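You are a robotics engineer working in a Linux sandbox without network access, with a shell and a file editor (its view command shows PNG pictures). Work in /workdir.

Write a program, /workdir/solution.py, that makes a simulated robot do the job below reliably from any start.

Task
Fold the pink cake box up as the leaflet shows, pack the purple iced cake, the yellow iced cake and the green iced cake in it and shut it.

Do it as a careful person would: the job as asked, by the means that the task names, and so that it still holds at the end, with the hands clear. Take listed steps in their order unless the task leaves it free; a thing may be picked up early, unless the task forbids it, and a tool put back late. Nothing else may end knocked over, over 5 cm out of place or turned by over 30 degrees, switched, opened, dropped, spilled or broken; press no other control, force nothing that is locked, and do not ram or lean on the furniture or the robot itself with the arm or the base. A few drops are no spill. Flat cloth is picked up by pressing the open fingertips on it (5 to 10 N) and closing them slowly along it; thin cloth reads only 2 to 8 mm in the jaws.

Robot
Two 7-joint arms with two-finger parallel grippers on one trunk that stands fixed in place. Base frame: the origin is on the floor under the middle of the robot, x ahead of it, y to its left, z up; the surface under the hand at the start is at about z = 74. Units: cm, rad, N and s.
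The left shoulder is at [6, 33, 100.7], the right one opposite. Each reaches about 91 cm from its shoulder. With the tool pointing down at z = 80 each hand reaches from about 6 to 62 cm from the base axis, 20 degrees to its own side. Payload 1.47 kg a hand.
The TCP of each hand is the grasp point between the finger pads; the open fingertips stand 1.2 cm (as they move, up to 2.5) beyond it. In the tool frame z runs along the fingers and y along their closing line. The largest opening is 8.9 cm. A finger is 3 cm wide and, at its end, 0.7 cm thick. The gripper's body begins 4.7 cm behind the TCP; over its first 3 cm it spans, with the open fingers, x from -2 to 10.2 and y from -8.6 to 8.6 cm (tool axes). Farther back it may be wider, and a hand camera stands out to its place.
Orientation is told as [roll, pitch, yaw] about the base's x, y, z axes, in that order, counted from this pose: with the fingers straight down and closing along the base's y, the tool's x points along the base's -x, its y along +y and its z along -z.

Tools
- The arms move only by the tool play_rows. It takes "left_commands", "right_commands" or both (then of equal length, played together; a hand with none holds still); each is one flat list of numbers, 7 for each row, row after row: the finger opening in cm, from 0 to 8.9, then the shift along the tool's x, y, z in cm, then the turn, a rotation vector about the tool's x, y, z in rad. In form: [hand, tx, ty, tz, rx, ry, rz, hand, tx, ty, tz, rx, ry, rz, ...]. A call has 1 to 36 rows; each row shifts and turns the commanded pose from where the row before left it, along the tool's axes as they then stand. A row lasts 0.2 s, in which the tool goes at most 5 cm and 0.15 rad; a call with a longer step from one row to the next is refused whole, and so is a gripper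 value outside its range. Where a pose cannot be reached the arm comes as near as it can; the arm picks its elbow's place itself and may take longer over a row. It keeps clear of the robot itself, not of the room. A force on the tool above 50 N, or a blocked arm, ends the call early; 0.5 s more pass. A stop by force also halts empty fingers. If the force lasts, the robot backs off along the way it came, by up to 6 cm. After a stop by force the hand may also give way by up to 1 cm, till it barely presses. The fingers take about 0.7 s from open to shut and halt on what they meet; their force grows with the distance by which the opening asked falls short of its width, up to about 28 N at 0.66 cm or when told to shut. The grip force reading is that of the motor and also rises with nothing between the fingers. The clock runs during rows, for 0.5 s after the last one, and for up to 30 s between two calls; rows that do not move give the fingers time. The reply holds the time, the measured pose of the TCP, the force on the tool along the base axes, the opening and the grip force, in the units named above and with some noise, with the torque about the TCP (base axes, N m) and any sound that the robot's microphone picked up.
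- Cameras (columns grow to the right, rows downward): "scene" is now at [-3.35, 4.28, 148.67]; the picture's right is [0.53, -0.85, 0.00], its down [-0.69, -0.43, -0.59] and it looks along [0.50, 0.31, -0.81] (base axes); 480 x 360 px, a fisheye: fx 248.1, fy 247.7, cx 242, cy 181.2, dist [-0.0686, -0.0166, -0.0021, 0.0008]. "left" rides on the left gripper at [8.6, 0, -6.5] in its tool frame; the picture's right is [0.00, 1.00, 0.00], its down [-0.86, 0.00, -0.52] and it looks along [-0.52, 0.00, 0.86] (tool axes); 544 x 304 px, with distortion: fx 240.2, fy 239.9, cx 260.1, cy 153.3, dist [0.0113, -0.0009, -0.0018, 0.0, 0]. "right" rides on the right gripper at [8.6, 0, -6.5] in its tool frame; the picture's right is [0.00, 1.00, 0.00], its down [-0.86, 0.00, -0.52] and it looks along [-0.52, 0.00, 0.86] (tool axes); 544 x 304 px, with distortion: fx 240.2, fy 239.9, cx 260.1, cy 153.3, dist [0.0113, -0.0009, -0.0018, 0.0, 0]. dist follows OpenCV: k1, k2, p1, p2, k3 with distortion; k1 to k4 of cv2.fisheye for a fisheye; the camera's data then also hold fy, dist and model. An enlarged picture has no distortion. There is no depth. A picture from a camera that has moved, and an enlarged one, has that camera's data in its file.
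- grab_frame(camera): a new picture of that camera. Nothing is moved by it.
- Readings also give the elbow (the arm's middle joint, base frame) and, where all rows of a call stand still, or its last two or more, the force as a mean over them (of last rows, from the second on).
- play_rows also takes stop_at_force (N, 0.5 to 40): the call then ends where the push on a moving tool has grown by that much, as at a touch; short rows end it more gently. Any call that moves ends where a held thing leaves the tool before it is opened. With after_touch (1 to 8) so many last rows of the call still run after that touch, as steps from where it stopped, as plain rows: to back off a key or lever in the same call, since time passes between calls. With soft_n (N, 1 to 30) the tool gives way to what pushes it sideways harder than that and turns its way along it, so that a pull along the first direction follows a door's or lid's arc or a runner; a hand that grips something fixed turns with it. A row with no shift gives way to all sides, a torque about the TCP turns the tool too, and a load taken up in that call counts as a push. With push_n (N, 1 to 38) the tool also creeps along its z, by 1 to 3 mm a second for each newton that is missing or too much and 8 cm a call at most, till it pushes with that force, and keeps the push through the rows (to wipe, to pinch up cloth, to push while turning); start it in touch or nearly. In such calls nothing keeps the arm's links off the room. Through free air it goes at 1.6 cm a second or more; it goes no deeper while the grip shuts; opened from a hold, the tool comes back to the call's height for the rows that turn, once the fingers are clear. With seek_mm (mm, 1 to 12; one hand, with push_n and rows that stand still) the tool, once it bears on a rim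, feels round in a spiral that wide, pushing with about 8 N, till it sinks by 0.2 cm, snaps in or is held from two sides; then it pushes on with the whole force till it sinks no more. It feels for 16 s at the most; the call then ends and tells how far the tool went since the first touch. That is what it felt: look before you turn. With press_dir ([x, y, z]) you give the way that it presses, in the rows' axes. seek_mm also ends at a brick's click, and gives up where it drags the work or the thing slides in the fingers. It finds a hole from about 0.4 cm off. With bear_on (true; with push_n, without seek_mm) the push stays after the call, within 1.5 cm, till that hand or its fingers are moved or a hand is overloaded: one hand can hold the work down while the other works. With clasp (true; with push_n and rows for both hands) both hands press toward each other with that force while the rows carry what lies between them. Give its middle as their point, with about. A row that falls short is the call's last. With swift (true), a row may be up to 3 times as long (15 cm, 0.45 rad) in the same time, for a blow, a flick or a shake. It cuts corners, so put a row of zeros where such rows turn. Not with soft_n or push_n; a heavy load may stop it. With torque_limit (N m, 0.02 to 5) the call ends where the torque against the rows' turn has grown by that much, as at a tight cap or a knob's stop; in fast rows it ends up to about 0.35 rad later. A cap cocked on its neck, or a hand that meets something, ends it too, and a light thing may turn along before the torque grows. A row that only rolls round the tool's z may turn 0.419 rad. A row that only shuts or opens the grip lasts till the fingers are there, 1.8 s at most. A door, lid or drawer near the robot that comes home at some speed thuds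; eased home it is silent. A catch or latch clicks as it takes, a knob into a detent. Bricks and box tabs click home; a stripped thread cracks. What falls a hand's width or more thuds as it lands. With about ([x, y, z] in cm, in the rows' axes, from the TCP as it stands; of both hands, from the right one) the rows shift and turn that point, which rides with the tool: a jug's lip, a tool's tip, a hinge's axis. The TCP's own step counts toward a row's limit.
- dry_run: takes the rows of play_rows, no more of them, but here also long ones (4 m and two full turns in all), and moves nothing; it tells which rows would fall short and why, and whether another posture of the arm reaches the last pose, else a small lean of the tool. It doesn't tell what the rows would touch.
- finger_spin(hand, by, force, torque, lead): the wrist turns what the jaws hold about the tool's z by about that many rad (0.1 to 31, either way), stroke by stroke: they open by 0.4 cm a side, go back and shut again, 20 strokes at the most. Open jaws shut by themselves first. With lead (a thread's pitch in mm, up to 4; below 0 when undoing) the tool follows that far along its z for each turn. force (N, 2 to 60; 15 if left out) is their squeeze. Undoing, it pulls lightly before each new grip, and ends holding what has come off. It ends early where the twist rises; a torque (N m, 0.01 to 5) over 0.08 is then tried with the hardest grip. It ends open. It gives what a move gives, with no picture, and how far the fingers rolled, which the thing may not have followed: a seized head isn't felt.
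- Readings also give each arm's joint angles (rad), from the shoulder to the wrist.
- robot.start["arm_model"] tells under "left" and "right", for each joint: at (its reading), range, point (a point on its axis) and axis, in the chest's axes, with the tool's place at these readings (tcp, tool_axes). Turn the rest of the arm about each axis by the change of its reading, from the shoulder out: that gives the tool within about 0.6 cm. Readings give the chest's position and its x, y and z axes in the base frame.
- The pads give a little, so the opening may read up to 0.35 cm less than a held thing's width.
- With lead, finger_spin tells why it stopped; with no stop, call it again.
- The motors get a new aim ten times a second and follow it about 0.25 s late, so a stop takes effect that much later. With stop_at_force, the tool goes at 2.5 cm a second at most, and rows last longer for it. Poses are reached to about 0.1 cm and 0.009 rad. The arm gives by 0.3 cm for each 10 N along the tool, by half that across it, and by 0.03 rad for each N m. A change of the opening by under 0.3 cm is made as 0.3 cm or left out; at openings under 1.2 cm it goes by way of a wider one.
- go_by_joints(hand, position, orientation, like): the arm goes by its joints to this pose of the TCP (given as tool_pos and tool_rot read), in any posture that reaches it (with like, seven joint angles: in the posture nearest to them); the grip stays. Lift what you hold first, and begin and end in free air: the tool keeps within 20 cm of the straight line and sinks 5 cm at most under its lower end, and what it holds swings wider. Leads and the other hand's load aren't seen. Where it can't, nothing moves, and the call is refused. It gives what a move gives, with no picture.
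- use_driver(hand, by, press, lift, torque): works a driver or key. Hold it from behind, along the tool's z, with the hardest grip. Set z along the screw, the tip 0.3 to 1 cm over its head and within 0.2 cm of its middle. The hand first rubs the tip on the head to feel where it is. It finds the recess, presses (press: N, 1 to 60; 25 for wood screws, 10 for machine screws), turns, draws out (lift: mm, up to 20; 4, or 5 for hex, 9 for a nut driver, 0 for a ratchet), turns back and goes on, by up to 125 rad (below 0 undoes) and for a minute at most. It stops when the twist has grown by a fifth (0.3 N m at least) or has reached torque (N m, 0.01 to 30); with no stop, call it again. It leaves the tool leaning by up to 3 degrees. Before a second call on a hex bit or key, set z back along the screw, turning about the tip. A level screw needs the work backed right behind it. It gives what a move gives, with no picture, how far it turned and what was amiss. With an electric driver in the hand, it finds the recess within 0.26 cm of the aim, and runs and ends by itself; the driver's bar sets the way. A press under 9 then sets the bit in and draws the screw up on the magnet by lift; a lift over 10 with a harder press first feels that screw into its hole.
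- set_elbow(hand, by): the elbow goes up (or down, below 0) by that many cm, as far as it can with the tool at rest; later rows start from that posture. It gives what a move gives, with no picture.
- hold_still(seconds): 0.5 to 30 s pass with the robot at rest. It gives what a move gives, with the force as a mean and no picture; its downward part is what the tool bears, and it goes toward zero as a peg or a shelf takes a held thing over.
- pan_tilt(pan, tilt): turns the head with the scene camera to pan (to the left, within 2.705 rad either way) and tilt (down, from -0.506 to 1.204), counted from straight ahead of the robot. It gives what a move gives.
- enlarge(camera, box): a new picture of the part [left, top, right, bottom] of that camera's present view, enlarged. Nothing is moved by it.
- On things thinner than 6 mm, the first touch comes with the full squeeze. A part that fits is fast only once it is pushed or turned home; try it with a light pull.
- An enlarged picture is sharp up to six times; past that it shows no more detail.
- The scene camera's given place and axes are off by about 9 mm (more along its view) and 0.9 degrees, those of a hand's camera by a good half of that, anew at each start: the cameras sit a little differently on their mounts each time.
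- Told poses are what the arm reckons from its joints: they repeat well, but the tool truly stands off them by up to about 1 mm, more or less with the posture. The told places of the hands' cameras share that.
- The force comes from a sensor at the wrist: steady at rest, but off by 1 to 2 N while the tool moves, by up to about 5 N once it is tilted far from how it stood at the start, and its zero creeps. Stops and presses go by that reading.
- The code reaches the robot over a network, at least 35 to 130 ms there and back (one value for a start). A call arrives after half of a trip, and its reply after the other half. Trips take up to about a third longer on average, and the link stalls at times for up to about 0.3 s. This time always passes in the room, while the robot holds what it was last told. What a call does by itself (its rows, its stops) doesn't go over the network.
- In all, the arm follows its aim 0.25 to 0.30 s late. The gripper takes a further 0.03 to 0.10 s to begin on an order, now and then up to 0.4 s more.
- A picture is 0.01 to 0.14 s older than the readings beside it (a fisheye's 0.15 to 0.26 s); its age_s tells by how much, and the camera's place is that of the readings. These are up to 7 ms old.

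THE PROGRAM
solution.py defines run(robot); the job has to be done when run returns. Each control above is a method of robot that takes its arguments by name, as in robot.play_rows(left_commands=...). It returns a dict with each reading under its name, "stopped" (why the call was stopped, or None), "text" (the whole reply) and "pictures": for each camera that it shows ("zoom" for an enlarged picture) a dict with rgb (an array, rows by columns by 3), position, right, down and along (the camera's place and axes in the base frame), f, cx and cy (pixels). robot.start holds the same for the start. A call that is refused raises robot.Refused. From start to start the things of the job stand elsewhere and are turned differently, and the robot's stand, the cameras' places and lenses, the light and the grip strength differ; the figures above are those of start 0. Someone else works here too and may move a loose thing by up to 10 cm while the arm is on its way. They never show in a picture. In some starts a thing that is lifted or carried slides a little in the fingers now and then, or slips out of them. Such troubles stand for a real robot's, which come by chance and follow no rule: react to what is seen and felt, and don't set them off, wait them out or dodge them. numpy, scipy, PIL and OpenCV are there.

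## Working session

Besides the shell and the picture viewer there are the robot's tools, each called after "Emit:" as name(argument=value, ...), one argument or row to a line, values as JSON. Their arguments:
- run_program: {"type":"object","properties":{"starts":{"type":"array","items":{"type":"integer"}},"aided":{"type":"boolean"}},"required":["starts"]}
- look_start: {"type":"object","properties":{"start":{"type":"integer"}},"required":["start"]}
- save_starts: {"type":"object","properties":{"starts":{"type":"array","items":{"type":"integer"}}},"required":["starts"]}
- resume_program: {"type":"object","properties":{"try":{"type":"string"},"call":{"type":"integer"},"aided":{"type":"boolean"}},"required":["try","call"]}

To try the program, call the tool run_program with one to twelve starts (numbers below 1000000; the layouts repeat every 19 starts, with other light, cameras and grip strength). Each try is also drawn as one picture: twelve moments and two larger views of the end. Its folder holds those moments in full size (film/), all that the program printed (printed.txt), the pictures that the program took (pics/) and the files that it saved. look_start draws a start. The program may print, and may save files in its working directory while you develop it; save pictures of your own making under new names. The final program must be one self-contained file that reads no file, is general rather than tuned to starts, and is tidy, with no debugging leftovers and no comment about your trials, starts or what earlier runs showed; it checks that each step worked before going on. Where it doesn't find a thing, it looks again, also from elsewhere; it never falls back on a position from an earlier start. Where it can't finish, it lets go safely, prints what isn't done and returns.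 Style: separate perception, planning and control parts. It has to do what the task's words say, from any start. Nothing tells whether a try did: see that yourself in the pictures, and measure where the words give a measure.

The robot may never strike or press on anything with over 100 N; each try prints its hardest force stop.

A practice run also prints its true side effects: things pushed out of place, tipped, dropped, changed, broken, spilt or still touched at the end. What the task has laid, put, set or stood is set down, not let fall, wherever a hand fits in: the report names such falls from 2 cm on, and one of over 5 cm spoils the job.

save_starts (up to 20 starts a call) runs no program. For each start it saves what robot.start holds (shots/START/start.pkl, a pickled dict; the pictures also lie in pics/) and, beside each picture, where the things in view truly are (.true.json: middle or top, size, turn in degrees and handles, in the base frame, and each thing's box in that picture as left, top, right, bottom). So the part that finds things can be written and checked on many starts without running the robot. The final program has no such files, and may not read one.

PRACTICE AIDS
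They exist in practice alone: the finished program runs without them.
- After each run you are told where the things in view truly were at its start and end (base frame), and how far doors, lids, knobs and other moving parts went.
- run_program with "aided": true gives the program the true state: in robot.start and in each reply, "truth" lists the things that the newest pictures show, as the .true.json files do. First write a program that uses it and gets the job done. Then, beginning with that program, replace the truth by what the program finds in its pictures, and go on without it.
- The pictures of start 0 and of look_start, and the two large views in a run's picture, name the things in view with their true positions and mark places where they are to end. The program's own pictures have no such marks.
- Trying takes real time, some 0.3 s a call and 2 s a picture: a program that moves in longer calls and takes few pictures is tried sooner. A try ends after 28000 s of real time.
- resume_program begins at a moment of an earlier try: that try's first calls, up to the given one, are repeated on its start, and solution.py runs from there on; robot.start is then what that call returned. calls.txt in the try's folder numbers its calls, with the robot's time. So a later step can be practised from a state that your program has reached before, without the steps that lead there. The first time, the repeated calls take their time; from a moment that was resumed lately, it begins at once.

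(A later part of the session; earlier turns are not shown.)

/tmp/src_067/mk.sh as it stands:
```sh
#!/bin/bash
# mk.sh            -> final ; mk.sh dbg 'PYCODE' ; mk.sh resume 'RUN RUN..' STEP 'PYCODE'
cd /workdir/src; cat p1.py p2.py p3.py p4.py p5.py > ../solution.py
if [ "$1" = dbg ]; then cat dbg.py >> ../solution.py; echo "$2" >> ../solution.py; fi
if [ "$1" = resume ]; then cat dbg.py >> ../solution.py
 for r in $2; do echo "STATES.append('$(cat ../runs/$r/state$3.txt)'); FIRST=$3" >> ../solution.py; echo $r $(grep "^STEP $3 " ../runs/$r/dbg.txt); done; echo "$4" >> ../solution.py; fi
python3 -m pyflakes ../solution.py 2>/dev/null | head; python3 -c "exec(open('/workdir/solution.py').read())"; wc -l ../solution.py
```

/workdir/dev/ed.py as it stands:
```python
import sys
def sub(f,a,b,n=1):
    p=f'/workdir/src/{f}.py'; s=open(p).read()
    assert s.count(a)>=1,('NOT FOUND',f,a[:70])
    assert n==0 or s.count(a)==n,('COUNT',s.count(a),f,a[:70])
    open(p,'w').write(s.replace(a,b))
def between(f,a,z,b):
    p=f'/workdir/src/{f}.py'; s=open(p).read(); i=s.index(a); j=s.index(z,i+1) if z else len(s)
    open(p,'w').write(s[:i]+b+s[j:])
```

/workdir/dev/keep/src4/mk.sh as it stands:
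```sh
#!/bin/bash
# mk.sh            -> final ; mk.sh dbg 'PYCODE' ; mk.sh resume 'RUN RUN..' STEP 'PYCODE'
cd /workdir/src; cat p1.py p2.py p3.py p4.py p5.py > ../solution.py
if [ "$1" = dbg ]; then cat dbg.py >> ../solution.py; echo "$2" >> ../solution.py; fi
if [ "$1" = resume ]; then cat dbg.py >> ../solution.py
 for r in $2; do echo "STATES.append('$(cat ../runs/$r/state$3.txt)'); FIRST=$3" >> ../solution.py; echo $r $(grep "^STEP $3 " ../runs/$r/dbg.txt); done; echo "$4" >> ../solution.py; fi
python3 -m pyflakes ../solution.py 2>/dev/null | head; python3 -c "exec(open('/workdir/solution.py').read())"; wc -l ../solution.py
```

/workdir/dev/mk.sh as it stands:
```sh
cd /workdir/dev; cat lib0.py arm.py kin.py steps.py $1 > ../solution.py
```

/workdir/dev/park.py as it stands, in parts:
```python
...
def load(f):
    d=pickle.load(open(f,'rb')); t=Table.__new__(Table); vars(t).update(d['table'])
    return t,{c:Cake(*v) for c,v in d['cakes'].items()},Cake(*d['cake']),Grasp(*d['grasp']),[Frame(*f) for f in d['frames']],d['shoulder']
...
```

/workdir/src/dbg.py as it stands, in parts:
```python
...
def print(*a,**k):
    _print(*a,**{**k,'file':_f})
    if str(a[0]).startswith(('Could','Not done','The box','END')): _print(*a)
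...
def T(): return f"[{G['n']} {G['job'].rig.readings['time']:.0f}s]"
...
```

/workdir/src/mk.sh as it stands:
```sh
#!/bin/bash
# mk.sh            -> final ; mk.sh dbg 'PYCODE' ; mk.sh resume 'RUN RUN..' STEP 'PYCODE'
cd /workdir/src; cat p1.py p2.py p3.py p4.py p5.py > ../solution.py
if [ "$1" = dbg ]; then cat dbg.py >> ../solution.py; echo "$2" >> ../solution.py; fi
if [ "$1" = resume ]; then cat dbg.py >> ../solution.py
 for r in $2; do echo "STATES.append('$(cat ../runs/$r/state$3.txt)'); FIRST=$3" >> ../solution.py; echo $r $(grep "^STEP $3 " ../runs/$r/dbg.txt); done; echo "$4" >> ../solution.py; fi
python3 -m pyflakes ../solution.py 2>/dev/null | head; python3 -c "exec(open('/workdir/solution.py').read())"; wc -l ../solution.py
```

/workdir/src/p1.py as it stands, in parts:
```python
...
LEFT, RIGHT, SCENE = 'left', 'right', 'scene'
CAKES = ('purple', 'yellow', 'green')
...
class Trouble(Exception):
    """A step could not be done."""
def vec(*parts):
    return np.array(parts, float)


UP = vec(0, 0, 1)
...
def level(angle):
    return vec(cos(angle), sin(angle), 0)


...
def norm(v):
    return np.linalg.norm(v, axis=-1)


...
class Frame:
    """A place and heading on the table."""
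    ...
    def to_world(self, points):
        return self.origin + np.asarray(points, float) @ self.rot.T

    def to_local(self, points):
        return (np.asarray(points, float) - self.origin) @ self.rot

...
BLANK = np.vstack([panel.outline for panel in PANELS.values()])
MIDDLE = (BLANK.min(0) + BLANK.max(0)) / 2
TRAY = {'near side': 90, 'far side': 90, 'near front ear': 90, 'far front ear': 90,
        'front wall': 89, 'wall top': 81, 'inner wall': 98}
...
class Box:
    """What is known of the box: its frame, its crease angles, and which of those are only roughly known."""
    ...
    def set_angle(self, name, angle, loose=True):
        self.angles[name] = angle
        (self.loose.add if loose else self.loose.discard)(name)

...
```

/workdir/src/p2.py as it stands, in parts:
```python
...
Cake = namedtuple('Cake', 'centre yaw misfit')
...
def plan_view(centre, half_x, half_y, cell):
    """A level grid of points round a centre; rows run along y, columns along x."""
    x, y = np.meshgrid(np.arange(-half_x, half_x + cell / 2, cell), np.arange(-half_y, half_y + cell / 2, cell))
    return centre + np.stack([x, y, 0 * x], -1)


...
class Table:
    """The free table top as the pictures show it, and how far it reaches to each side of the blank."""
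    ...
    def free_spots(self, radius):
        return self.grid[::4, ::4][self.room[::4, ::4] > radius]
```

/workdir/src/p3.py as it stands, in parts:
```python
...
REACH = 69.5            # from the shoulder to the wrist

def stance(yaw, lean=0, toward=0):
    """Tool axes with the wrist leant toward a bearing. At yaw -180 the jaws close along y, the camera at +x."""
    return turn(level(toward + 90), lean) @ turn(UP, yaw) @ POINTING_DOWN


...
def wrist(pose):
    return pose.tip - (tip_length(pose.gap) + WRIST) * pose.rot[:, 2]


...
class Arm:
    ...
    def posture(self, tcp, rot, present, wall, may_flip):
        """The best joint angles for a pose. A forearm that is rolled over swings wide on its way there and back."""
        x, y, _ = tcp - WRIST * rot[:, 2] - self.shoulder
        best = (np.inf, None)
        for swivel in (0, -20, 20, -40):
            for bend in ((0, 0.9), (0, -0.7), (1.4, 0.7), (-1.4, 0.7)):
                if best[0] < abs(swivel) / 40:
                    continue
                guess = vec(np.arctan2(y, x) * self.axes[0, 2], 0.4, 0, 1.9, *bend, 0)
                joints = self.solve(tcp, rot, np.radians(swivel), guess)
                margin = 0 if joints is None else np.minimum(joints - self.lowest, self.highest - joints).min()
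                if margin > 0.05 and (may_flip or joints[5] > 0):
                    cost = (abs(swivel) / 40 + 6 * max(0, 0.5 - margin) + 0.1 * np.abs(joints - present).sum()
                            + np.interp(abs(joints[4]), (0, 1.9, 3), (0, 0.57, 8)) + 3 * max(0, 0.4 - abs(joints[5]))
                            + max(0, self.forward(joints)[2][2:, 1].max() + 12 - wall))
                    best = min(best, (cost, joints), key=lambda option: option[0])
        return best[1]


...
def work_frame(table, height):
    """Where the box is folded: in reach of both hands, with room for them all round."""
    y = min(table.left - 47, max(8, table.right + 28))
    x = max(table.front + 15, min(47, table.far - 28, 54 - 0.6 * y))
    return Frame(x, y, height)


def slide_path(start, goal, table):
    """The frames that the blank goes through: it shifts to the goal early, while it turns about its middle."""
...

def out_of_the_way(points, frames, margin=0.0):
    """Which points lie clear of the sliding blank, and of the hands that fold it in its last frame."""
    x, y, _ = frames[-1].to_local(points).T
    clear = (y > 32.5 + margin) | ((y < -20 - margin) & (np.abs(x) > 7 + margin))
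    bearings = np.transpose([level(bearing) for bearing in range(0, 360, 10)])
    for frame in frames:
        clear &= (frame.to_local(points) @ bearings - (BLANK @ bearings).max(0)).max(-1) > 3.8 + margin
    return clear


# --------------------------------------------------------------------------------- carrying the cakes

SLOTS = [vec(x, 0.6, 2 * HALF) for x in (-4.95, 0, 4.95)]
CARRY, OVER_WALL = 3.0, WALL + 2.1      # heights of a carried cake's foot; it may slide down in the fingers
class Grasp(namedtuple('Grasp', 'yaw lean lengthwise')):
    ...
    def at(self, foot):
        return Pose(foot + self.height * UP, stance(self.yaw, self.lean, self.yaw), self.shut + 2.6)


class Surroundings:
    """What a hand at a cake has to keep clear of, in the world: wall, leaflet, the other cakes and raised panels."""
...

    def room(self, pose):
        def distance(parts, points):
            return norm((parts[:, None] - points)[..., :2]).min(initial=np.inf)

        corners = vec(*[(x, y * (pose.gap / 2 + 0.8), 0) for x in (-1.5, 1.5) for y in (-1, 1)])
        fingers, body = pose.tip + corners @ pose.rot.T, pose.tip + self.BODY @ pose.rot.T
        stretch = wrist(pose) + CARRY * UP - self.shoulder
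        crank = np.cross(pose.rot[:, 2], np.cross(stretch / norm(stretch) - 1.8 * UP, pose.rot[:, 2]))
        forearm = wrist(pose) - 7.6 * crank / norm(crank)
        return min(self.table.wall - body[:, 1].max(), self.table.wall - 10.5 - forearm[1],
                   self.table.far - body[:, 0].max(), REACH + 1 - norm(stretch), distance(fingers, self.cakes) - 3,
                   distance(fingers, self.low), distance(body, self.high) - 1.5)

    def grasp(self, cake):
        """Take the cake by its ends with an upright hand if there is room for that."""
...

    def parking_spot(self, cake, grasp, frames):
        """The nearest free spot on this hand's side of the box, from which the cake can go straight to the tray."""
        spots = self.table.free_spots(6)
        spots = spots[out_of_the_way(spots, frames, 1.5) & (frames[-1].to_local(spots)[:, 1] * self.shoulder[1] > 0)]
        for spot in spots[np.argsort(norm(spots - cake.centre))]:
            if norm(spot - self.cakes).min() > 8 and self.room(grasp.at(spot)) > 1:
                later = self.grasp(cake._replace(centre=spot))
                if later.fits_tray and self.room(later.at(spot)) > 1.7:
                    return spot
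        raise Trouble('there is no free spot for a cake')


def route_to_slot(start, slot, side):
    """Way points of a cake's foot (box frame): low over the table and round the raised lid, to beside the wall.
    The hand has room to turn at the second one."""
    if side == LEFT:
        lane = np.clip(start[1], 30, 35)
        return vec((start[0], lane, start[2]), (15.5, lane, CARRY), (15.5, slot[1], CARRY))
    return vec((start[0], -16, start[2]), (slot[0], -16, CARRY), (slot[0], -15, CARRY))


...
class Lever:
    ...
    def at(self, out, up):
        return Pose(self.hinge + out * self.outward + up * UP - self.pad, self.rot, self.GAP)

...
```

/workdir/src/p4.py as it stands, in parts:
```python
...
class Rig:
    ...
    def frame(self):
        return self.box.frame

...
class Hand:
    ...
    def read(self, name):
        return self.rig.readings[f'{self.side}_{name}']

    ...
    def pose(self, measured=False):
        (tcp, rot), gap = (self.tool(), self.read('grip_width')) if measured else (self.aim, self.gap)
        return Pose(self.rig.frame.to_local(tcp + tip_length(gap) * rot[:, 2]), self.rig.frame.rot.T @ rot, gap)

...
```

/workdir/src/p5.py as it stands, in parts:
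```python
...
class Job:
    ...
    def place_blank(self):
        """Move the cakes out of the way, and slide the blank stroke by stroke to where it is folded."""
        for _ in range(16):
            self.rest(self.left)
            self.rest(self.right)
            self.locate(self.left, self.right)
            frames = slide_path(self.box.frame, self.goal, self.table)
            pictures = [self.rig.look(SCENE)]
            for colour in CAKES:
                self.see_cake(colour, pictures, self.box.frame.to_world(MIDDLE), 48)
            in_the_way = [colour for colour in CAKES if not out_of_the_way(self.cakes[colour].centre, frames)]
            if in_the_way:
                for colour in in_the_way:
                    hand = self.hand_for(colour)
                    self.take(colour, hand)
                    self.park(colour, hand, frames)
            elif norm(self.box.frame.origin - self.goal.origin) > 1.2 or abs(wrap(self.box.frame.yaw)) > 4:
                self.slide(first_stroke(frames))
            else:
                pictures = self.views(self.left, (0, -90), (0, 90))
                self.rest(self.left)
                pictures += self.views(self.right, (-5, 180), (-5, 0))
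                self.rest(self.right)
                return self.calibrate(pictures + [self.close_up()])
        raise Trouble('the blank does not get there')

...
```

```bash
cd /workdir; cat > dev/mc19.py <<'E'
import sys
exec(open('/workdir/dev/logs.py').read())
if len(sys.argv)>2: exec(open(sys.argv[2]).read())
import json
from multiprocessing import Pool
EY={0:(35,60),1:(35,60),3:(25,55),13:(25,55),5:(30,55),7:(35,55),9:(25,50),17:(25,50),18:(25,50),11:(30,60),12:(20,55),14:(25,60),15:(35,50),16:(25,65)}
SH={LEFT:vec(6,33,100.7),RIGHT:vec(6,-33,100.7)}
def trial(a):
    k,seed,move=a; rng=np.random.default_rng(seed*100+k)
    E,YL=EY.get(k,(30,50)); T={}
    for c in('scene','left','right'):
        for t in json.load(open(f'/workdir/shots/{k}/pics/000_{c}.true.json'))['things']: T.setdefault(t['name'],t)
    u=lambda s=.6: rng.uniform(-s,s)
    b=T['pink cake box']; f=Frame(b['centre'][0]+u(.2),b['centre'][1]+u(.2),74,b['yaw']); t=Table.__new__(Table); t.front,t.far,t.right,t.left=E-.4+u(),E+47.2+u(),YL-76.6+u(),YL-.9+u(); t.wall=t.left+1
    g=t.grid=plan_view(f.to_world(MIDDLE),60,70,.25); x,y=g[...,0],g[...,1]
    bl=(x<t.front)|(y>t.left)|((x>t.far)&(y>YL-50)&(y<YL-12))|(x>E+58)|((x>E+17)&(x<E+42)&(y<t.right)&(y>YL-95)); t.room=cv2.distanceTransform((~bl).astype('u1'),cv2.DIST_L2,5)*.25
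    cakes={c:Cake(vec(*T[c+' iced cake']['centre'][:2],74),T[c+' iced cake']['yaw']+u(3),0) for c in CAKES}
    def shove(c,frame):
        for _ in range(50):
            p=cakes[c].centre+rng.uniform(4,10)*level(rng.uniform(0,360)); i=((p-g[0,0])[:2]/.25).astype(int)
            l=frame.to_local(p); bear=np.transpose([level(b) for b in range(0,360,10)])
            if t.room[min(i[1],len(g)-1),min(i[0],g.shape[1]-1)]>5 and (l@bear-(BLANK@bear).max(0)).max()>3 and all(norm(p-v.centre)>7 for o,v in cakes.items() if o!=c):
                cakes[c]=cakes[c]._replace(centre=p); return
    if move==1: shove(CAKES[rng.integers(3)],f)
    goal=work_frame(t,74); fr=slide_path(f,goal,t); notes=[]
    def one(c,frames,box):
        side=LEFT if cakes[c].centre[1]>frames[0].to_world(MIDDLE)[1] else RIGHT
        S=Surroundings(t,SH[side],box,[v for o,v in cakes.items() if o!=c]); return S,S.grasp(cakes[c])
    def park(c,S,gr,frames,tag):
        try: s=S.parking_spot(cakes[c],gr,frames)
        except Trouble: notes.append(f'{tag} NOSPOT {c[0]} {cakes[c].centre[:2].round()} {gr.yaw+180:.0f}/{gr.lean}'); return False
        r=S.room(gr.at(s))
        if r<0.5 or (gr.lean and norm(s-cakes[c].centre)>14): notes.append(f'{tag} park {c[0]} {cakes[c].centre[:2].round()}->{s[:2].round()} {gr.yaw+180:.0f}/{gr.lean} r{r:.1f}')
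        cakes[c]=cakes[c]._replace(centre=s); return True
    for c in CAKES:
        if not out_of_the_way(cakes[c].centre,fr):
            S,gr=one(c,fr,Box(f)); r=S.room(gr.at(cakes[c].centre))
            if r<0: notes.append(f'pre room {c[0]} {r:.1f}')
            if not park(c,S,gr,fr,'pre'): return k,notes
    box=Box(goal)
    for n,a in TRAY.items(): box.set_angle(n,a,loose=False)
    for n,a in {'near wing':88,'far wing':88,'flap':60,'back wall':46,'lid':6}.items(): box.set_angle(n,a)
    if move==2: shove(CAKES[rng.integers(3)],goal)
    for c,slot in zip(CAKES,SLOTS):
        S,gr=one(c,[goal],box); r=S.room(gr.at(cakes[c].centre))
        if r<0: notes.append(f'pack room {c[0]} {r:.1f} {cakes[c].centre[:2].round()}')
        if not gr.fits_tray:
            if not park(c,S,gr,[goal],'pack'): return k,notes
            if not one(c,[goal],box)[1].fits_tray: notes.append(f'pack NOFIT {c[0]}'); return k,notes
        cakes[c]=cakes[c]._replace(centre=goal.to_world(slot))
    return k,notes
if __name__=='__main__':
  N=int(sys.argv[1])
  with Pool(6) as p:
    for move in (0,1,2):
        R=p.map(trial,[(k,s,move) for k in range(19) for s in range(N)])
        bad=[(k,n) for k,n in R if any('NO' in x for x in n)]; warn=[(k,n) for k,n in R if n and (k,n) not in bad]
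        print('move',move,'fail',len(bad),'warn',len(warn),'of',len(R),'fails by layout',{k:sum(1 for b in bad if b[0]==k) for k in {b[0] for b in bad}},'warn',{k:sum(1 for b in warn if b[0]==k) for k in {b[0] for b in warn}})
        seen={}
        for k,n in bad+warn:
            seen[k]=seen.get(k,0)+1
            if seen[k]<=2: print('  ',k,n)
E
nproc; time OMP_NUM_THREADS=1 OPENBLAS_NUM_THREADS=1 python3 dev/mc19.py 12
```

```text
2
move 0 fail 7 warn 13 of 228 fails by layout {6: 6, 15: 1} warn {0: 12, 5: 1}
   6 ['pre NOSPOT y [68. 30.] 20/24']
   6 ['pre NOSPOT y [68. 30.] 24/24']
   15 ['pre NOSPOT g [69. -6.] 14/0']
   0 ['pre park g [64.  7.]->[ 64. -10.] 58/12 r10.1']
   0 ['pre park g [64.  7.]->[ 64. -10.] 59/12 r10.0']
   5 ['pack room p -0.1 [68. 46.]']
move 1 fail 6 warn 12 of 228 fails by layout {6: 5, 15: 1} warn {0: 7, 5: 2, 6: 1, 15: 2}
   6 ['pre NOSPOT y [68. 30.] 20/24']
   6 ['pre NOSPOT y [68. 30.] 24/24']
   15 ['pre NOSPOT g [69. -6.] 14/0']
   0 ['pre park g [64.  7.]->[ 64. -10.] 58/12 r10.1']
   0 ['pre park g [64. 13.]->[ 64. -41.] 55/12 r10.5']
   5 ['pack room p -0.8 [73. 45.]']
   5 ['pack room p -0.1 [68. 46.]']
   15 ['pre park g [71. -2.]->[ 70. -21.] 10/12 r3.9']
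move 2 fail 7 warn 14 of 228 fails by layout {6: 6, 15: 1} warn {0: 12, 5: 2}
   6 ['pre NOSPOT y [68. 30.] 20/24']
   6 ['pre NOSPOT y [68. 30.] 24/24']
   15 ['pre NOSPOT g [69. -6.] 14/0']
   0 ['pre park g [64.  7.]->[ 64. -10.] 58/12 r10.1']
   0 ['pre park g [64.  7.]->[ 64. -10.] 59/12 r10.0']
   5 ['pack room p -0.8 [73. 45.]']
   5 ['pack room p -0.1 [68. 46.]']
real	0m43.439s
user	1m21.072s
sys	0m2.560s
```

```bash
cd /workdir; python3 - <<'E'
exec(open('/workdir/dev/ed.py').read())
sub('p3','''    def room(self, pose):
        def distance''','''    def stretch(self, pose):
        return wrist(pose) + CARRY * UP - self.shoulder

    def crank(self, pose):
        """The way in which the hand is bent from the forearm, whose end stands out to the opposite side."""
        forearm = self.stretch(pose) / norm(self.stretch(pose)) - 1.8 * UP
        across = np.cross(pose.rot[:, 2], np.cross(forearm, pose.rot[:, 2]))
        return across / norm(across)

    def room(self, pose):
        def distance''')
sub('p3','''        stretch = wrist(pose) + CARRY * UP - self.shoulder
        crank = np.cross(pose.rot[:, 2], np.cross(stretch / norm(stretch) - 1.8 * UP, pose.rot[:, 2]))
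        forearm = wrist(pose) - 7.6 * crank / norm(crank)
        return min(self.table.wall - body[:, 1].max(), self.table.wall - 10.5 - forearm[1],
                   self.table.far - body[:, 0].max(), REACH + 1 - norm(stretch), distance(fingers, self.cakes) - 3,
                   distance(fingers, self.low), distance(body, self.high) - 1.5)
''','''        forearm = wrist(pose) - 7.6 * self.crank(pose)
        return min(self.table.wall - body[:, 1].max(), self.table.wall - 10.5 - forearm[1],
                   self.table.far - body[:, 0].max(), REACH + 1 - norm(self.stretch(pose)),
                   distance(fingers, self.cakes) - 3, distance(fingers, self.low), distance(body, self.high) - 1.5)
''')
sub('p3','''        """The nearest free spot on this hand's side of the box, from which the cake can go straight to the tray."""
        spots = self.table.free_spots(6)
        spots = spots[out_of_the_way(spots, frames, 1.5) & (frames[-1].to_local(spots)[:, 1] * self.shoulder[1] > 0)]
        for spot in spots[np.argsort(norm(spots - cake.centre))]:
            if norm(spot - self.cakes).min() > 8 and self.room(grasp.at(spot)) > 1:
                later = self.grasp(cake._replace(centre=spot))
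                if later.fits_tray and self.room(later.at(spot)) > 1.7:
                    return spot
        raise Trouble('there is no free spot for a cake')
''','''        """A free spot near by on this hand's side of the box, at best one from which the cake can go straight to
        the tray. The forearm must not have to roll over on the way there."""
        def reachable(spot):
            return (norm(spot - self.cakes).min() > 8 and self.room(grasp.at(spot)) > 0
                    and self.crank(grasp.at(spot)) @ self.crank(grasp.at(cake.centre)) > 0.3)

        def merit(spot):
            later = self.grasp(cake._replace(centre=spot))
            return (min(self.room(grasp.at(spot)), 1) + min(self.room(later.at(spot)), 1.7) + 3 * later.fits_tray
                    - norm(spot - cake.centre) / 10)

        spots = self.table.free_spots(6)
        spots = spots[out_of_the_way(spots, frames, 1.5) & (frames[-1].to_local(spots)[:, 1] * self.shoulder[1] > 0)]
        nearest = list(islice(filter(reachable, spots[np.argsort(norm(spots - cake.centre))]), 200))
        if not nearest:
            raise Trouble('there is no free spot for a cake')
        return max(nearest, key=merit)
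''')
E
head -30 src/p1.py; 
```

```text
"""Fold the pink cake box, pack the three iced cakes in it and shut it.

The flat blank is slid round until its front points to the robot's right. One hand then holds it down while
the other raises each panel and bends it past upright, so that it springs back to where it belongs.

Parts: geometry, perception, planning, control, the job. Lengths are in cm, angles in degrees.
Box frame: origin on the table under the middle of the floor, y toward the lid, z up.
"""
import re
from collections import namedtuple
from contextlib import suppress

import cv2
import numpy as np
from scipy.spatial.transform import Rotation

# ======================================================================================================
# Geometry
# ======================================================================================================

LEFT, RIGHT, SCENE = 'left', 'right', 'scene'
CAKES = ('purple', 'yellow', 'green')
HALF = 0.135            # half the card's thickness
WALL = 4.3              # height of the walls
HALF_WIDTH, HALF_DEPTH = 8.65, 6.65
LID = 12.3              # from the lid's hinge to its flap


class Trouble(Exception):
    """A step could not be done."""
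```

```bash
cd /workdir; python3 - <<'E'
exec(open('/workdir/dev/ed.py').read())
sub('p1','from contextlib import suppress\n','from contextlib import suppress\nfrom itertools import islice\n')
E
time OMP_NUM_THREADS=1 OPENBLAS_NUM_THREADS=1 python3 dev/mc19.py 10
```

```text
move 0 fail 1 warn 11 of 190 fails by layout {15: 1} warn {0: 10, 5: 1}
   15 ['pre NOSPOT g [69. -6.] 14/0']
   0 ['pre park g [64.  7.]->[ 64. -10.] 58/12 r10.1']
   0 ['pre park g [64.  7.]->[ 64. -10.] 59/12 r10.0']
   5 ['pack room p -0.1 [68. 46.]']
move 1 fail 1 warn 9 of 190 fails by layout {15: 1} warn {0: 6, 5: 2, 15: 1}
   15 ['pre NOSPOT g [69. -6.] 14/0']
   0 ['pre park g [64.  7.]->[ 64. -10.] 58/12 r10.1']
   0 ['pre park g [64. 13.]->[ 64. -41.] 55/12 r10.5']
   5 ['pack room p -0.8 [73. 45.]']
   5 ['pack room p -0.1 [68. 46.]']
   15 ['pre park g [71. -2.]->[ 70. -21.] 10/12 r3.9']
move 2 fail 1 warn 12 of 190 fails by layout {15: 1} warn {0: 10, 5: 2}
   15 ['pre NOSPOT g [69. -6.] 14/0']
   0 ['pre park g [64.  7.]->[ 64. -10.] 58/12 r10.1']
   0 ['pre park g [64.  7.]->[ 64. -10.] 59/12 r10.0']
   5 ['pack room p -0.8 [73. 45.]']
   5 ['pack room p -0.1 [68. 46.]']
real	6m38.032s
user	12m56.820s
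sys	0m2.420s
```

```bash
cd /workdir; cat > /tmp/d.py <<'E'
import sys; sys.argv=['x']
src=open('/workdir/dev/mc19.py').read().split("if __name__")[0]; exec(src)
_p=Surroundings.parking_spot
def p(self,cake,grasp,frames):
    try: return _p(self,cake,grasp,frames)
    except Trouble:
        t=self.table; print(vec(t.front,t.far,t.right,t.left),self.shoulder,frames[-1].origin,frames[0].origin,frames[0].yaw,self.room(grasp.at(cake.centre)))
        s=t.free_spots(6); s=s[out_of_the_way(s,frames,1.5)&(frames[-1].to_local(s)[:,1]*self.shoulder[1]>0)]; s=s[np.argsort(norm(s-cake.centre))]
        for q in s[:400:50]: print(q,self.room(grasp.at(q)),self.crank(grasp.at(q))@self.crank(grasp.at(cake.centre)))
        raise
Surroundings.parking_spot=p
for s in range(10):
    r=trial((15,s,0))
    if r[1]: print(r)
E
python3 /tmp/d.py; python3 -c "
import json
for t in json.load(open('/workdir/shots/15/pics/000_scene.true.json'))['things']:
    if 'box ' not in t['name']: print(t['name'],t.get('centre'),t.get('size'))"; grep -h -E "table|GRASP" runs/089_start15/dbg.txt runs/0*_start15/dbg.txt runs/0*_start34/dbg.txt 2>/dev/null | tail -12
```

```text
[ 35.19  82.62 -26.57  48.59] [  6.  -33.  100.7] [50.19  1.59 74.  ] [55.76 18.22 74.  ] -79.0 2.0010295654163883
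[ 77.16 -20.73  74.  ] -4.8202785990283274 0.9736321802045844
[ 86.16 -29.73  74.  ] -13.820278599028327 0.9358546100357884
[ 83.16 -43.73  74.  ] -10.820278599028327 0.8581920268684263
(15, ['pre NOSPOT g [69. -6.] 14/0'])
pink cake box [55.6, 18.4, 74.1] [17.3, 13.3, 0.3]
purple iced cake [52.5, 40.1, 75.2] [5.9, 4.3, 2.5]
yellow iced cake [43.6, 43.1, 75.2] [5.9, 4.3, 2.5]
green iced cake [69.0, -6.3, 75.2] [5.9, 4.3, 2.5]
    GRASP [621 1061s] yellow 23 0 True room 2.4 towall 11.8
    GRASP [657 1108s] green 23 0 True room 10.0 towall 69.6
    table [ 34.72  83.72 -11.23  49.27]
    table [ 34.47  83.72 -25.98  49.27]
    table [ 34.76  83.76 -18.51  49.24]
    table [ 34.52  83.77 -26.26  49.24]
    GRASP [50 77s] green 11 0 True room 2.1 towall 56.5
    GRASP [521 923s] purple -49 -12 True room 2.7 towall 10.2
    GRASP [548 951s] purple -50 0 True room 2.2 towall 11.8
    GRASP [583 998s] yellow 117 36 False room 2.9 towall 7.2
    GRASP [609 1026s] yellow 23 0 True room 2.4 towall 11.8
    GRASP [644 1069s] green 12 0 True room 4.5 towall 69.7
```

View /workdir/shots/15/pics/000_scene.png

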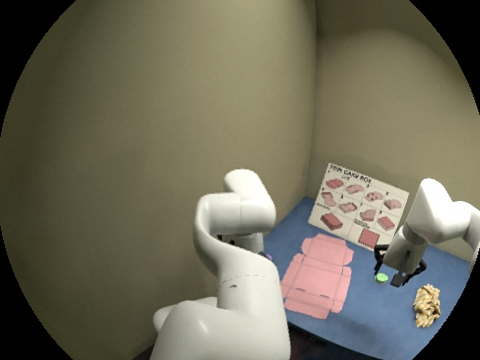

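```bash
cd /workdir; grep -n "out_of_the_way\|free_spots" src/*.py; python3 - <<'E'
exec(open('/workdir/dev/ed.py').read())
sub('p1','from itertools import islice\n','')
s=open('/workdir/src/p3.py').read()
a=s.index('    def parking_spot('); b=s.index('def route_to_slot')
s=s[:a]+'''    def parking_spot(self, cake, grasp, frames):
        """A free spot near by on this hand's side of the box, at best one from which the cake can go straight to
        the tray. The forearm must not have to roll over on the way there."""
        spots, free = self.table.free_spots(4.8)
        clear, crank = clearance(spots, frames), self.crank(grasp.at(cake.centre))
        costs = norm(spots - cake.centre) / 10 + np.maximum(0, 6 - free) + np.maximum(0, 1.5 - clear)
        usable = ((clear > 0.7) & (frames[-1].to_local(spots)[:, 1] * self.shoulder[1] > 0)
                  & (norm(spots[:, None] - self.cakes).min(1) > 8))
        best = (np.inf, None)
        for cost, spot in sorted(zip(costs[usable], spots[usable]), key=cost_of):
            if cost < best[0] and self.room(grasp.at(spot)) > 0 and self.crank(grasp.at(spot)) @ crank > 0.3:
                later = self.grasp(cake._replace(centre=spot))
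                cost += max(0, 1 - self.room(grasp.at(spot))) + max(0, 1.7 - self.room(later.at(spot)))
                best = min(best, (cost + 3 * (not later.fits_tray), spot), key=cost_of)
        if best[1] is None:
            raise Trouble('there is no free spot for a cake')
        return best[1]


'''+s[b:]
a=s.index('def out_of_the_way('); b=s.index('# --------------------------------------------------------------------------------- carrying')
s=s[:a]+'''def clearance(points, frames):
    """How far cakes at these points stand clear of the sliding blank, and of the hands that fold it at the end."""
    x, y, _ = frames[-1].to_local(points).T
    clear = np.maximum(y - 32.5, np.minimum(-y - 20, np.abs(x) - 7))
    bearings = np.transpose([level(bearing) for bearing in range(0, 360, 10)])
    for frame in frames:
        clear = np.minimum(clear, (frame.to_local(points) @ bearings - (BLANK @ bearings).max(0)).max(-1) - 3.8)
    return clear


'''+s[b:]
s=s.replace("key=lambda option: option[0])","key=cost_of)")
s=s.replace('''def stance(yaw''','''def cost_of(option):
    return option[0]


def stance(yaw''',1)
open('/workdir/src/p3.py','w').write(s)
sub('p2','''        return self.grid[::4, ::4][self.room[::4, ::4] > radius]''','''        """The spots with at least that much free table round them, and how much each has."""
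        spots, room = self.grid[::4, ::4], self.room[::4, ::4]
        return spots[room > radius], room[room > radius]''')
sub('p5','if not out_of_the_way(self.cakes[colour].centre, frames)]','if clearance(self.cakes[colour].centre, frames) < 0]')
E
sed -i 's/not out_of_the_way(cakes\[c\].centre,fr)/clearance(cakes[c].centre,fr)<0/' dev/mc19.py dev/plan19.py
sed -i 's/Pool(6)/Pool(2)/' dev/mc19.py
time OMP_NUM_THREADS=1 OPENBLAS_NUM_THREADS=1 python3 dev/mc19.py 30
```

```text
src/p2.py:364:    def free_spots(self, radius):
src/p3.py:182:def out_of_the_way(points, frames, margin=0.0):
src/p3.py:274:        spots = self.table.free_spots(6)
src/p3.py:275:        spots = spots[out_of_the_way(spots, frames, 1.5) & (frames[-1].to_local(spots)[:, 1] * self.shoulder[1] > 0)]
src/p5.py:225:            in_the_way = [colour for colour in CAKES if not out_of_the_way(self.cakes[colour].centre, frames)]
move 0 fail 0 warn 32 of 570 fails by layout {} warn {0: 30, 5: 2}
   0 ['pre park g [64.  7.]->[ 64. -10.] 58/12 r10.1']
   0 ['pre park g [64.  7.]->[ 64. -10.] 59/12 r10.0']
   5 ['pack room p -0.1 [68. 46.]']
   5 ['pack room p -0.1 [68. 46.]']
move 1 fail 0 warn 31 of 570 fails by layout {} warn {0: 22, 5: 4, 6: 1, 13: 1, 15: 3}
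   0 ['pre park g [64.  7.]->[ 64. -10.] 58/12 r10.1']
   0 ['pre park g [64. 13.]->[ 64. -10.] 55/12 r10.5']
   5 ['pack room p -0.8 [73. 45.]']
   5 ['pack room p -0.1 [68. 46.]']
   6 ['pack room y -1.2 [71. 39.]']
   13 ['pack room p -0.4 [33. 47.]']
   15 ['pre park g [71. -2.]->[ 70. -21.] 10/12 r3.9']
   15 ['pre park g [73. -2.]->[ 69. -21.] 11/24 r6.2']
move 2 fail 0 warn 37 of 570 fails by layout {} warn {0: 30, 13: 1, 5: 4, 6: 2}
   0 ['pre park g [64.  7.]->[ 64. -10.] 58/12 r10.1']
   0 ['pre park g [64.  7.]->[ 64. -10.] 59/12 r10.0']
   5 ['pack room p -0.8 [73. 45.]']
   5 ['pack room p -0.1 [68. 46.]']
   6 ['pack room y -0.6 [73. 38.]']
   6 ['pack room y -3.3 [72. 41.]']
   13 ['pack room p -0.4 [33. 47.]']
real	2m46.907s
user	4m59.192s
sys	0m7.437s
```

```bash
cd /workdir; src/mk.sh dbg 'TRIES=3; VERBOSE=False; KEEP=False; LAST=2'; awk 'length>120' src/p*.py
```

```text
1936 ../solution.py
```

Emit:
run_program(
  starts=[25,44,15,19],
  aided=true,
)

```text
start 25: the program ran to its end; ended at 368 s after 257 calls; force stops 0; side effects: none; picture: runs/093_start25/film.png
truly, at the start (base frame, cm): pink cake box middle [56.5, 9.8, 74.1], turned -159.0 degrees; purple iced cake middle [36.2, 39.6, 75.2], turned 34.0 degrees; pink cake box inside top [56.6, 9.6, 74.3], turned -159.0 degrees; yellow iced cake middle [68.3, 29.7, 75.2], turned 112.0 degrees; green iced cake middle [42.4, -6.6, 75.2], turned -169.0 degrees; pink cake box inner wall middle [51.5, 22.6, 74.1], turned to 0.0 degrees (shut 90.0, open 0.0); pink cake box wall top middle [52.4, 20.3, 74.1], turned to -0.0 degrees (shut 90.0, open 0.0); pink cake box front wall middle [53.3, 18.0, 74.1], turned to -0.0 degrees (shut 90.0, open 0.0); pink cake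 box right front ear middle [43.2, 14.2, 74.1], turned to -0.0 degrees (shut 90.0, open 0.0); pink cake box right back ear middle [49.7, -2.3, 74.1], turned to 0.0 degrees (shut 90.0, open 0.0); pink cake box right side middle [46.5, 5.8, 74.1], turned to 0.0 degrees (shut 90.0, open 0.0); pink cake box left front ear middle [63.3, 22.1, 74.1], turned to -0.0 degrees (shut 90.0, open 0.0); pink cake box right lid wing middle [53.8, -10.0, 74.1], turned to 0.0 degrees (shut 90.0, open 0.0); pink cake box back wall middle [59.7, 1.5, 74.1], turned to -0.0 degrees (shut 90.0, open 0.0); pink cake box lid middle [62.8, -6.2, 74.1], turned to -0.0 degrees (shut 90.0, open 0.0); pink cake box left side middle [66.6, 13.7, 74.1], turned to 0.0 degrees (shut 90.0, open 0.0)
truly, at the end (base frame, cm): pink cake box middle [47.2, 2.0, 74.2], turned -4.0 degrees; purple iced cake middle [36.2, 39.6, 75.2], turned 34.0 degrees; pink cake box inside top [47.2, 2.2, 74.3], turned -4.0 degrees; yellow iced cake middle [64.5, 35.7, 75.2], turned 112.0 degrees; green iced cake middle [38.5, -20.5, 75.2], turned -169.0 degrees; pink cake box lid flap middle [48.8, 26.9, 74.1], turned to 0.0 degrees (shut 90.0, open 0.0); pink cake box lid middle [48.3, 19.1, 74.1], turned to 0.0 degrees (shut 90.0, open 0.0); pink cake box inner wall middle [46.4, -11.7, 74.2], turned to 0.1 degrees (shut 90.0, open 0.0); pink cake box left lid wing middle [38.5, 20.0, 74.2], turned to 0.1 degrees (shut 90.0, open 0.0); napkin middle [58.1, -34.4, 75.9], its own corners [[56.6, -37.1, 74.0], [47.6, -32.7, 74.1], [56.8, -25.9, 74.6], [70.9, -41.4, 74.1]], 24% lying open; pink cake box wall top middle [46.5, -9.3, 74.2], turned to -0.1 degrees (shut 90.0, open 0.0); pink cake box front wall middle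 [46.7, -6.8, 74.2], turned to 0.0 degrees (shut 90.0, open 0.0); pink cake box right lid wing middle [58.1, 18.8, 74.2], turned to 0.1 degrees (shut 90.0, open 0.0); pink cake box left front ear middle [35.9, -6.3, 74.2], turned to 0.2 degrees (shut 90.0, open 0.0); pink cake box back wall middle [47.8, 10.8, 74.1], turned to 0.0 degrees (shut 90.0, open 0.0); pink cake box right front ear middle [57.4, -7.7, 74.2], turned to 0.1 degrees (shut 90.0, open 0.0)
truly, parts that move: pink cake box inner wall turns from 90 (shut) to 0 (open) degrees: 0 at the start, 0 to 0.2 on the way, 0.1 at the end; pink cake box wall top turns from 90 (shut) to 0 (open) degrees: -0 at the start, -0.1 to -0 on the way, -0.1 at the end; pink cake box front wall turns from 90 (shut) to 0 (open) degrees: -0 at the start, -0.1 to 0.1 on the way, 0 at the end; pink cake box right front ear turns from 90 (shut) to 0 (open) degrees: -0 at the start, -0 to 1 on the way, 0.1 at the end; pink cake box right back ear turns from 90 (shut) to 0 (open) degrees: 0 at the start, 0 to 0.2 on the way, 0.2 at the end; pink cake box right side turns from 90 (shut) to 0 (open) degrees: 0 at the start, -0.1 to 0.1 on the way, 0.1 at the end; pink cake box left front ear turns from 90 (shut) to 0 (open) degrees: -0 at the start, -0.1 to 0.2 on the way, 0.2 at the end; pink cake box right lid wing turns from 90 (shut) to 0 (open) degrees: 0 at the start, 0 to 0.1 on the way, 0.1 at the end
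The box is folded, packed and shut.
END [257 368s] real 405

start 44: the program ran to its end; ended at 389 s after 257 calls; force stops 0; side effects: none; picture: runs/093_start44/film.png
truly, at the start (base frame, cm): pink cake box middle [56.5, 9.8, 74.1], turned -159.0 degrees; purple iced cake middle [36.2, 39.6, 75.2], turned 34.0 degrees; pink cake box inside top [56.6, 9.6, 74.3], turned -159.0 degrees; yellow iced cake middle [68.3, 29.7, 75.2], turned 112.0 degrees; green iced cake middle [42.4, -6.6, 75.2], turned -169.0 degrees; pink cake box inner wall middle [51.5, 22.6, 74.1], turned to 0.0 degrees (shut 90.0, open 0.0); pink cake box wall top middle [52.4, 20.3, 74.1], turned to -0.0 degrees (shut 90.0, open 0.0); pink cake box front wall middle [53.3, 18.0, 74.1], turned to -0.0 degrees (shut 90.0, open 0.0); pink cake box right front ear middle [43.2, 14.2, 74.1], turned to -0.0 degrees (shut 90.0, open 0.0); pink cake box right lid wing middle [53.8, -10.0, 74.1], turned to 0.0 degrees (shut 90.0, open 0.0); pink cake box right back ear middle [49.7, -2.3, 74.1], turned to 0.0 degrees (shut 90.0, open 0.0); pink cake box left front ear middle [63.3, 22.1, 74.1], turned to -0.0 degrees (shut 90.0, open 0.0); pink cake box lid middle [62.8, -6.2, 74.1], turned to -0.0 degrees (shut 90.0, open 0.0); pink cake box back wall middle [59.7, 1.5, 74.1], turned to -0.0 degrees (shut 90.0, open 0.0); pink cake box right side middle [46.5, 5.8, 74.1], turned to 0.0 degrees (shut 90.0, open 0.0); pink cake box lid flap middle [65.6, -13.5, 74.1], turned to 0.0 degrees (shut 90.0, open 0.0)
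truly, at the end (base frame, cm): pink cake box middle [47.2, 2.1, 74.2], turned -3.0 degrees; purple iced cake middle [36.2, 39.6, 75.2], turned 34.0 degrees; pink cake box inside top [47.3, 2.2, 74.3], turned -3.0 degrees; yellow iced cake middle [64.6, 35.6, 75.2], turned 112.0 degrees; green iced cake middle [37.6, -20.5, 75.2], turned -169.0 degrees; pink cake box lid flap middle [48.6, 27.0, 74.2], turned to 0.0 degrees (shut 90.0, open 0.0); pink cake box lid middle [48.2, 19.2, 74.2], turned to -0.0 degrees (shut 90.0, open 0.0); pink cake box inner wall middle [46.5, -11.7, 74.2], turned to 0.1 degrees (shut 90.0, open 0.0); pink cake box left lid wing middle [38.4, 20.0, 74.2], turned to 0.2 degrees (shut 90.0, open 0.0); napkin middle [58.1, -34.4, 75.9], its own corners [[56.6, -37.1, 74.0], [47.6, -32.7, 74.1], [56.8, -25.9, 74.6], [70.9, -41.4, 74.1]], 24% lying open; pink cake box wall top middle [46.6, -9.2, 74.2], turned to -0.1 degrees (shut 90.0, open 0.0); pink cake box front wall middle [46.8, -6.8, 74.2], turned to -0.0 degrees (shut 90.0, open 0.0); pink cake box right lid wing middle [58.0, 18.9, 74.2], turned to 0.1 degrees (shut 90.0, open 0.0); pink cake box left front ear middle [36.0, -6.4, 74.2], turned to 0.1 degrees (shut 90.0, open 0.0); pink cake box back wall middle [47.7, 10.9, 74.2], turned to 0.0 degrees (shut 90.0, open 0.0); pink cake box right front ear middle [57.5, -7.6, 74.2], turned to 0.1 degrees (shut 90.0, open 0.0)
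truly, parts that move: pink cake box inner wall turns from 90 (shut) to 0 (open) degrees: 0 at the start, 0 to 0.2 on the way, 0.1 at the end; pink cake box wall top turns from 90 (shut) to 0 (open) degrees: -0 at the start, -0.1 to -0 on the way, -0.1 at the end; pink cake box front wall turns from 90 (shut) to 0 (open) degrees: -0 at the start, -0.1 to 0.1 on the way, -0 at the end; pink cake box right front ear turns from 90 (shut) to 0 (open) degrees: -0 at the start, -0 to 0.2 on the way, 0.1 at the end; pink cake box right lid wing turns from 90 (shut) to 0 (open) degrees: 0 at the start, 0 to 0.1 on the way, 0.1 at the end; pink cake box right back ear turns from 90 (shut) to 0 (open) degrees: 0 at the start, 0 to 0.3 on the way, 0.3 at the end; pink cake box left front ear turns from 90 (shut) to 0 (open) degrees: -0 at the start, -0 to 0.2 on the way, 0.1 at the end; pink cake box lid turns from 90 (shut) to 0 (open) degrees: -0 at the start, -0 to -0 on the way, -0 at the end
The box is folded, packed and shut.
END [257 389s] real 425

start 15: the program ran to its end; ended at 293 s after 188 calls; force stops 0; side effects: none; picture: runs/093_start15/film.png
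truly, at the start (base frame, cm): pink cake box middle [55.6, 18.4, 74.1], turned -79.0 degrees; purple iced cake middle [52.5, 40.1, 75.2], turned -140.0 degrees; pink cake box inside top [55.8, 18.5, 74.3], turned -79.0 degrees; yellow iced cake middle [43.6, 43.1, 75.2], turned 116.0 degrees; green iced cake middle [69.0, -6.3, 75.2], turned -78.0 degrees; pink cake box left front ear middle [44.6, 27.2, 74.1], turned to -0.0 degrees (shut 90.0, open 0.0); pink cake box right front ear middle [48.9, 6.1, 74.1], turned to -0.0 degrees (shut 90.0, open 0.0); pink cake box inner wall middle [42.1, 15.7, 74.1], turned to 0.0 degrees (shut 90.0, open 0.0); pink cake box wall top middle [44.5, 16.2, 74.1], turned to -0.0 degrees (shut 90.0, open 0.0); pink cake box right side middle [57.7, 7.8, 74.1], turned to 0.0 degrees (shut 90.0, open 0.0); pink cake box left side middle [53.5, 29.0, 74.1], turned to 0.0 degrees (shut 90.0, open 0.0); pink cake box front wall middle [46.9, 16.7, 74.1], turned to -0.0 degrees (shut 90.0, open 0.0); pink cake box right back ear middle [66.3, 9.6, 74.1], turned to 0.0 degrees (shut 90.0, open 0.0); pink cake box left back ear middle [62.1, 30.7, 74.1], turned to 0.0 degrees (shut 90.0, open 0.0); pink cake box back wall middle [64.3, 20.2, 74.1], turned to -0.0 degrees (shut 90.0, open 0.0); pink cake box right lid wing middle [74.6, 12.2, 74.1], turned to 0.0 degrees (shut 90.0, open 0.0)
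truly, at the end (base frame, cm): pink cake box middle [49.7, 2.4, 74.2], turned -3.0 degrees; purple iced cake middle [52.5, 40.1, 75.2], turned -140.0 degrees; pink cake box inside top [49.7, 2.6, 74.3], turned -3.0 degrees; yellow iced cake middle [43.6, 43.1, 75.2], turned 116.0 degrees; green iced cake middle [69.2, -19.4, 75.2], turned -78.0 degrees; pink cake box lid flap middle [51.2, 27.3, 74.1], turned to 0.0 degrees (shut 90.0, open 0.0); pink cake box left lid wing middle [41.0, 20.4, 74.2], turned to 0.1 degrees (shut 90.0, open 0.0); pink cake box inner wall middle [48.9, -11.3, 74.2], turned to 0.1 degrees (shut 90.0, open 0.0); pink cake box lid middle [50.7, 19.5, 74.2], turned to -0.0 degrees (shut 90.0, open 0.0); pink cake box wall top middle [49.0, -8.9, 74.2], turned to -0.1 degrees (shut 90.0, open 0.0); napkin middle [63.0, -34.4, 75.9], its own corners [[61.6, -37.1, 74.0], [52.5, -32.7, 74.1], [61.8, -25.9, 74.6], [75.9, -41.5, 74.1]], 24% lying open; pink cake box front wall middle [49.2, -6.4, 74.2], turned to -0.0 degrees (shut 90.0, open 0.0); pink cake box right lid wing middle [60.5, 19.2, 74.2], turned to 0.1 degrees (shut 90.0, open 0.0); pink cake box left front ear middle [38.4, -6.0, 74.2], turned to 0.1 degrees (shut 90.0, open 0.0); pink cake box left back ear middle [39.5, 11.8, 74.2], turned to 0.0 degrees (shut 90.0, open 0.0); pink cake box back wall middle [50.2, 11.2, 74.2], turned to 0.0 degrees (shut 90.0, open 0.0)
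truly, parts that move: pink cake box left front ear turns from 90 (shut) to 0 (open) degrees: -0 at the start, -0 to 0.1 on the way, 0.1 at the end; pink cake box right front ear turns from 90 (shut) to 0 (open) degrees: -0 at the start, -0 to 0.1 on the way, 0.1 at the end; pink cake box inner wall turns from 90 (shut) to 0 (open) degrees: 0 at the start, 0 to 0.2 on the way, 0.1 at the end; pink cake box wall top turns from 90 (shut) to 0 (open) degrees: -0 at the start, -0.1 to -0 on the way, -0.1 at the end; pink cake box right side turns from 90 (shut) to 0 (open) degrees: 0 at the start, 0 to 0.1 on the way, 0.1 at the end; pink cake box left side turns from 90 (shut) to 0 (open) degrees: 0 at the start, 0 to 0.1 on the way, 0.1 at the end; pink cake box front wall turns from 90 (shut) to 0 (open) degrees: -0 at the start, -0 to -0 on the way, -0 at the end; pink cake box right back ear turns from 90 (shut) to 0 (open) degrees: 0 at the start, 0 to 0.1 on the way, 0.1 at the end
The box is folded, packed and shut.
END [188 292s] real 308

start 19: the program ran to its end; ended at 250 s after 165 calls; force stops 0; side effects: none; picture: runs/093_start19/film.png
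truly, at the start (base frame, cm): pink cake box middle [50.2, 24.1, 74.1], turned -59.0 degrees; purple iced cake middle [42.5, 46.2, 75.2], turned 139.0 degrees; pink cake box inside top [50.4, 24.2, 74.3], turned -59.0 degrees; yellow iced cake middle [53.6, 49.2, 75.2], turned 144.0 degrees; green iced cake middle [64.0, 7.0, 75.2], turned 148.0 degrees; pink cake box right front ear middle [47.9, 10.2, 74.1], turned to -0.0 degrees (shut 90.0, open 0.0); pink cake box right side middle [55.7, 14.8, 74.1], turned to 0.0 degrees (shut 90.0, open 0.0); pink cake box inner wall middle [38.4, 17.1, 74.1], turned to 0.0 degrees (shut 90.0, open 0.0); pink cake box wall top middle [40.5, 18.4, 74.1], turned to -0.0 degrees (shut 90.0, open 0.0); pink cake box front wall middle [42.6, 19.6, 74.1], turned to -0.0 degrees (shut 90.0, open 0.0); pink cake box left back ear middle [52.3, 37.9, 74.1], turned to 0.0 degrees (shut 90.0, open 0.0); pink cake box right back ear middle [63.2, 19.3, 74.1], turned to 0.0 degrees (shut 90.0, open 0.0); pink cake box left side middle [44.7, 33.4, 74.1], turned to 0.0 degrees (shut 90.0, open 0.0); pink cake box left lid wing middle [60.2, 41.4, 74.1], turned to 0.0 degrees (shut 90.0, open 0.0); pink cake box left front ear middle [36.9, 28.8, 74.1], turned to -0.0 degrees (shut 90.0, open 0.0); pink cake box back wall middle [57.8, 28.6, 74.1], turned to -0.0 degrees (shut 90.0, open 0.0)
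truly, at the end (base frame, cm): pink cake box middle [49.8, 12.3, 74.2], turned -4.0 degrees; purple iced cake middle [42.5, 46.2, 75.2], turned 139.0 degrees; pink cake box inside top [49.9, 12.5, 74.3], turned -4.0 degrees; yellow iced cake middle [53.6, 49.2, 75.2], turned 144.0 degrees; green iced cake middle [60.0, -10.1, 75.2], turned 147.0 degrees; pink cake box lid flap middle [51.5, 37.2, 74.1], turned to 0.0 degrees (shut 90.0, open 0.0); pink cake box left lid wing middle [41.2, 30.3, 74.2], turned to 0.2 degrees (shut 90.0, open 0.0); pink cake box inner wall middle [48.9, -1.4, 74.2], turned to 0.1 degrees (shut 90.0, open 0.0); pink cake box lid middle [51.0, 29.4, 74.2], turned to -0.0 degrees (shut 90.0, open 0.0); pink cake box wall top middle [49.1, 1.0, 74.2], turned to -0.1 degrees (shut 90.0, open 0.0); napkin middle [63.0, -24.4, 75.9], its own corners [[61.6, -27.1, 74.0], [52.5, -22.7, 74.1], [61.8, -15.9, 74.6], [75.9, -31.5, 74.1]], 24% lying open; pink cake box front wall middle [49.3, 3.5, 74.2], turned to -0.0 degrees (shut 90.0, open 0.0); pink cake box right lid wing middle [60.8, 29.0, 74.2], turned to 0.1 degrees (shut 90.0, open 0.0); pink cake box left front ear middle [38.5, 4.0, 74.2], turned to 0.1 degrees (shut 90.0, open 0.0); pink cake box left back ear middle [39.6, 21.7, 74.2], turned to 0.1 degrees (shut 90.0, open 0.0); pink cake box back wall middle [50.4, 21.1, 74.2], turned to 0.0 degrees (shut 90.0, open 0.0)
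truly, parts that move: pink cake box right front ear turns from 90 (shut) to 0 (open) degrees: -0 at the start, -0 to -0 on the way, 0 at the end; pink cake box right side turns from 90 (shut) to 0 (open) degrees: 0 at the start, 0 to 0.2 on the way, 0.2 at the end; pink cake box inner wall turns from 90 (shut) to 0 (open) degrees: 0 at the start, 0 to 0.1 on the way, 0.1 at the end; pink cake box wall top turns from 90 (shut) to 0 (open) degrees: -0 at the start, -0.1 to -0 on the way, -0.1 at the end; pink cake box front wall turns from 90 (shut) to 0 (open) degrees: -0 at the start, -0 to -0 on the way, -0 at the end; pink cake box left back ear turns from 90 (shut) to 0 (open) degrees: 0 at the start, 0 to 0.1 on the way, 0.1 at the end; pink cake box right back ear turns from 90 (shut) to 0 (open) degrees: 0 at the start, 0 to 0.1 on the way, 0.1 at the end; pink cake box left side turns from 90 (shut) to 0 (open) degrees: 0 at the start, 0 to 0.2 on the way, 0.2 at the end
The box is folded, packed and shut.
END [165 249s] real 256
```

```bash
cd /workdir; src/mk.sh; cp solution.py dev/keep/final5.py; rm -rf dev/keep/src5; cp -r src dev/keep/src5; md5sum solution.py
```

```text
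1813 ../solution.py
edc2a9e6c101429dc2ad8119b5b750ea  solution.py
```

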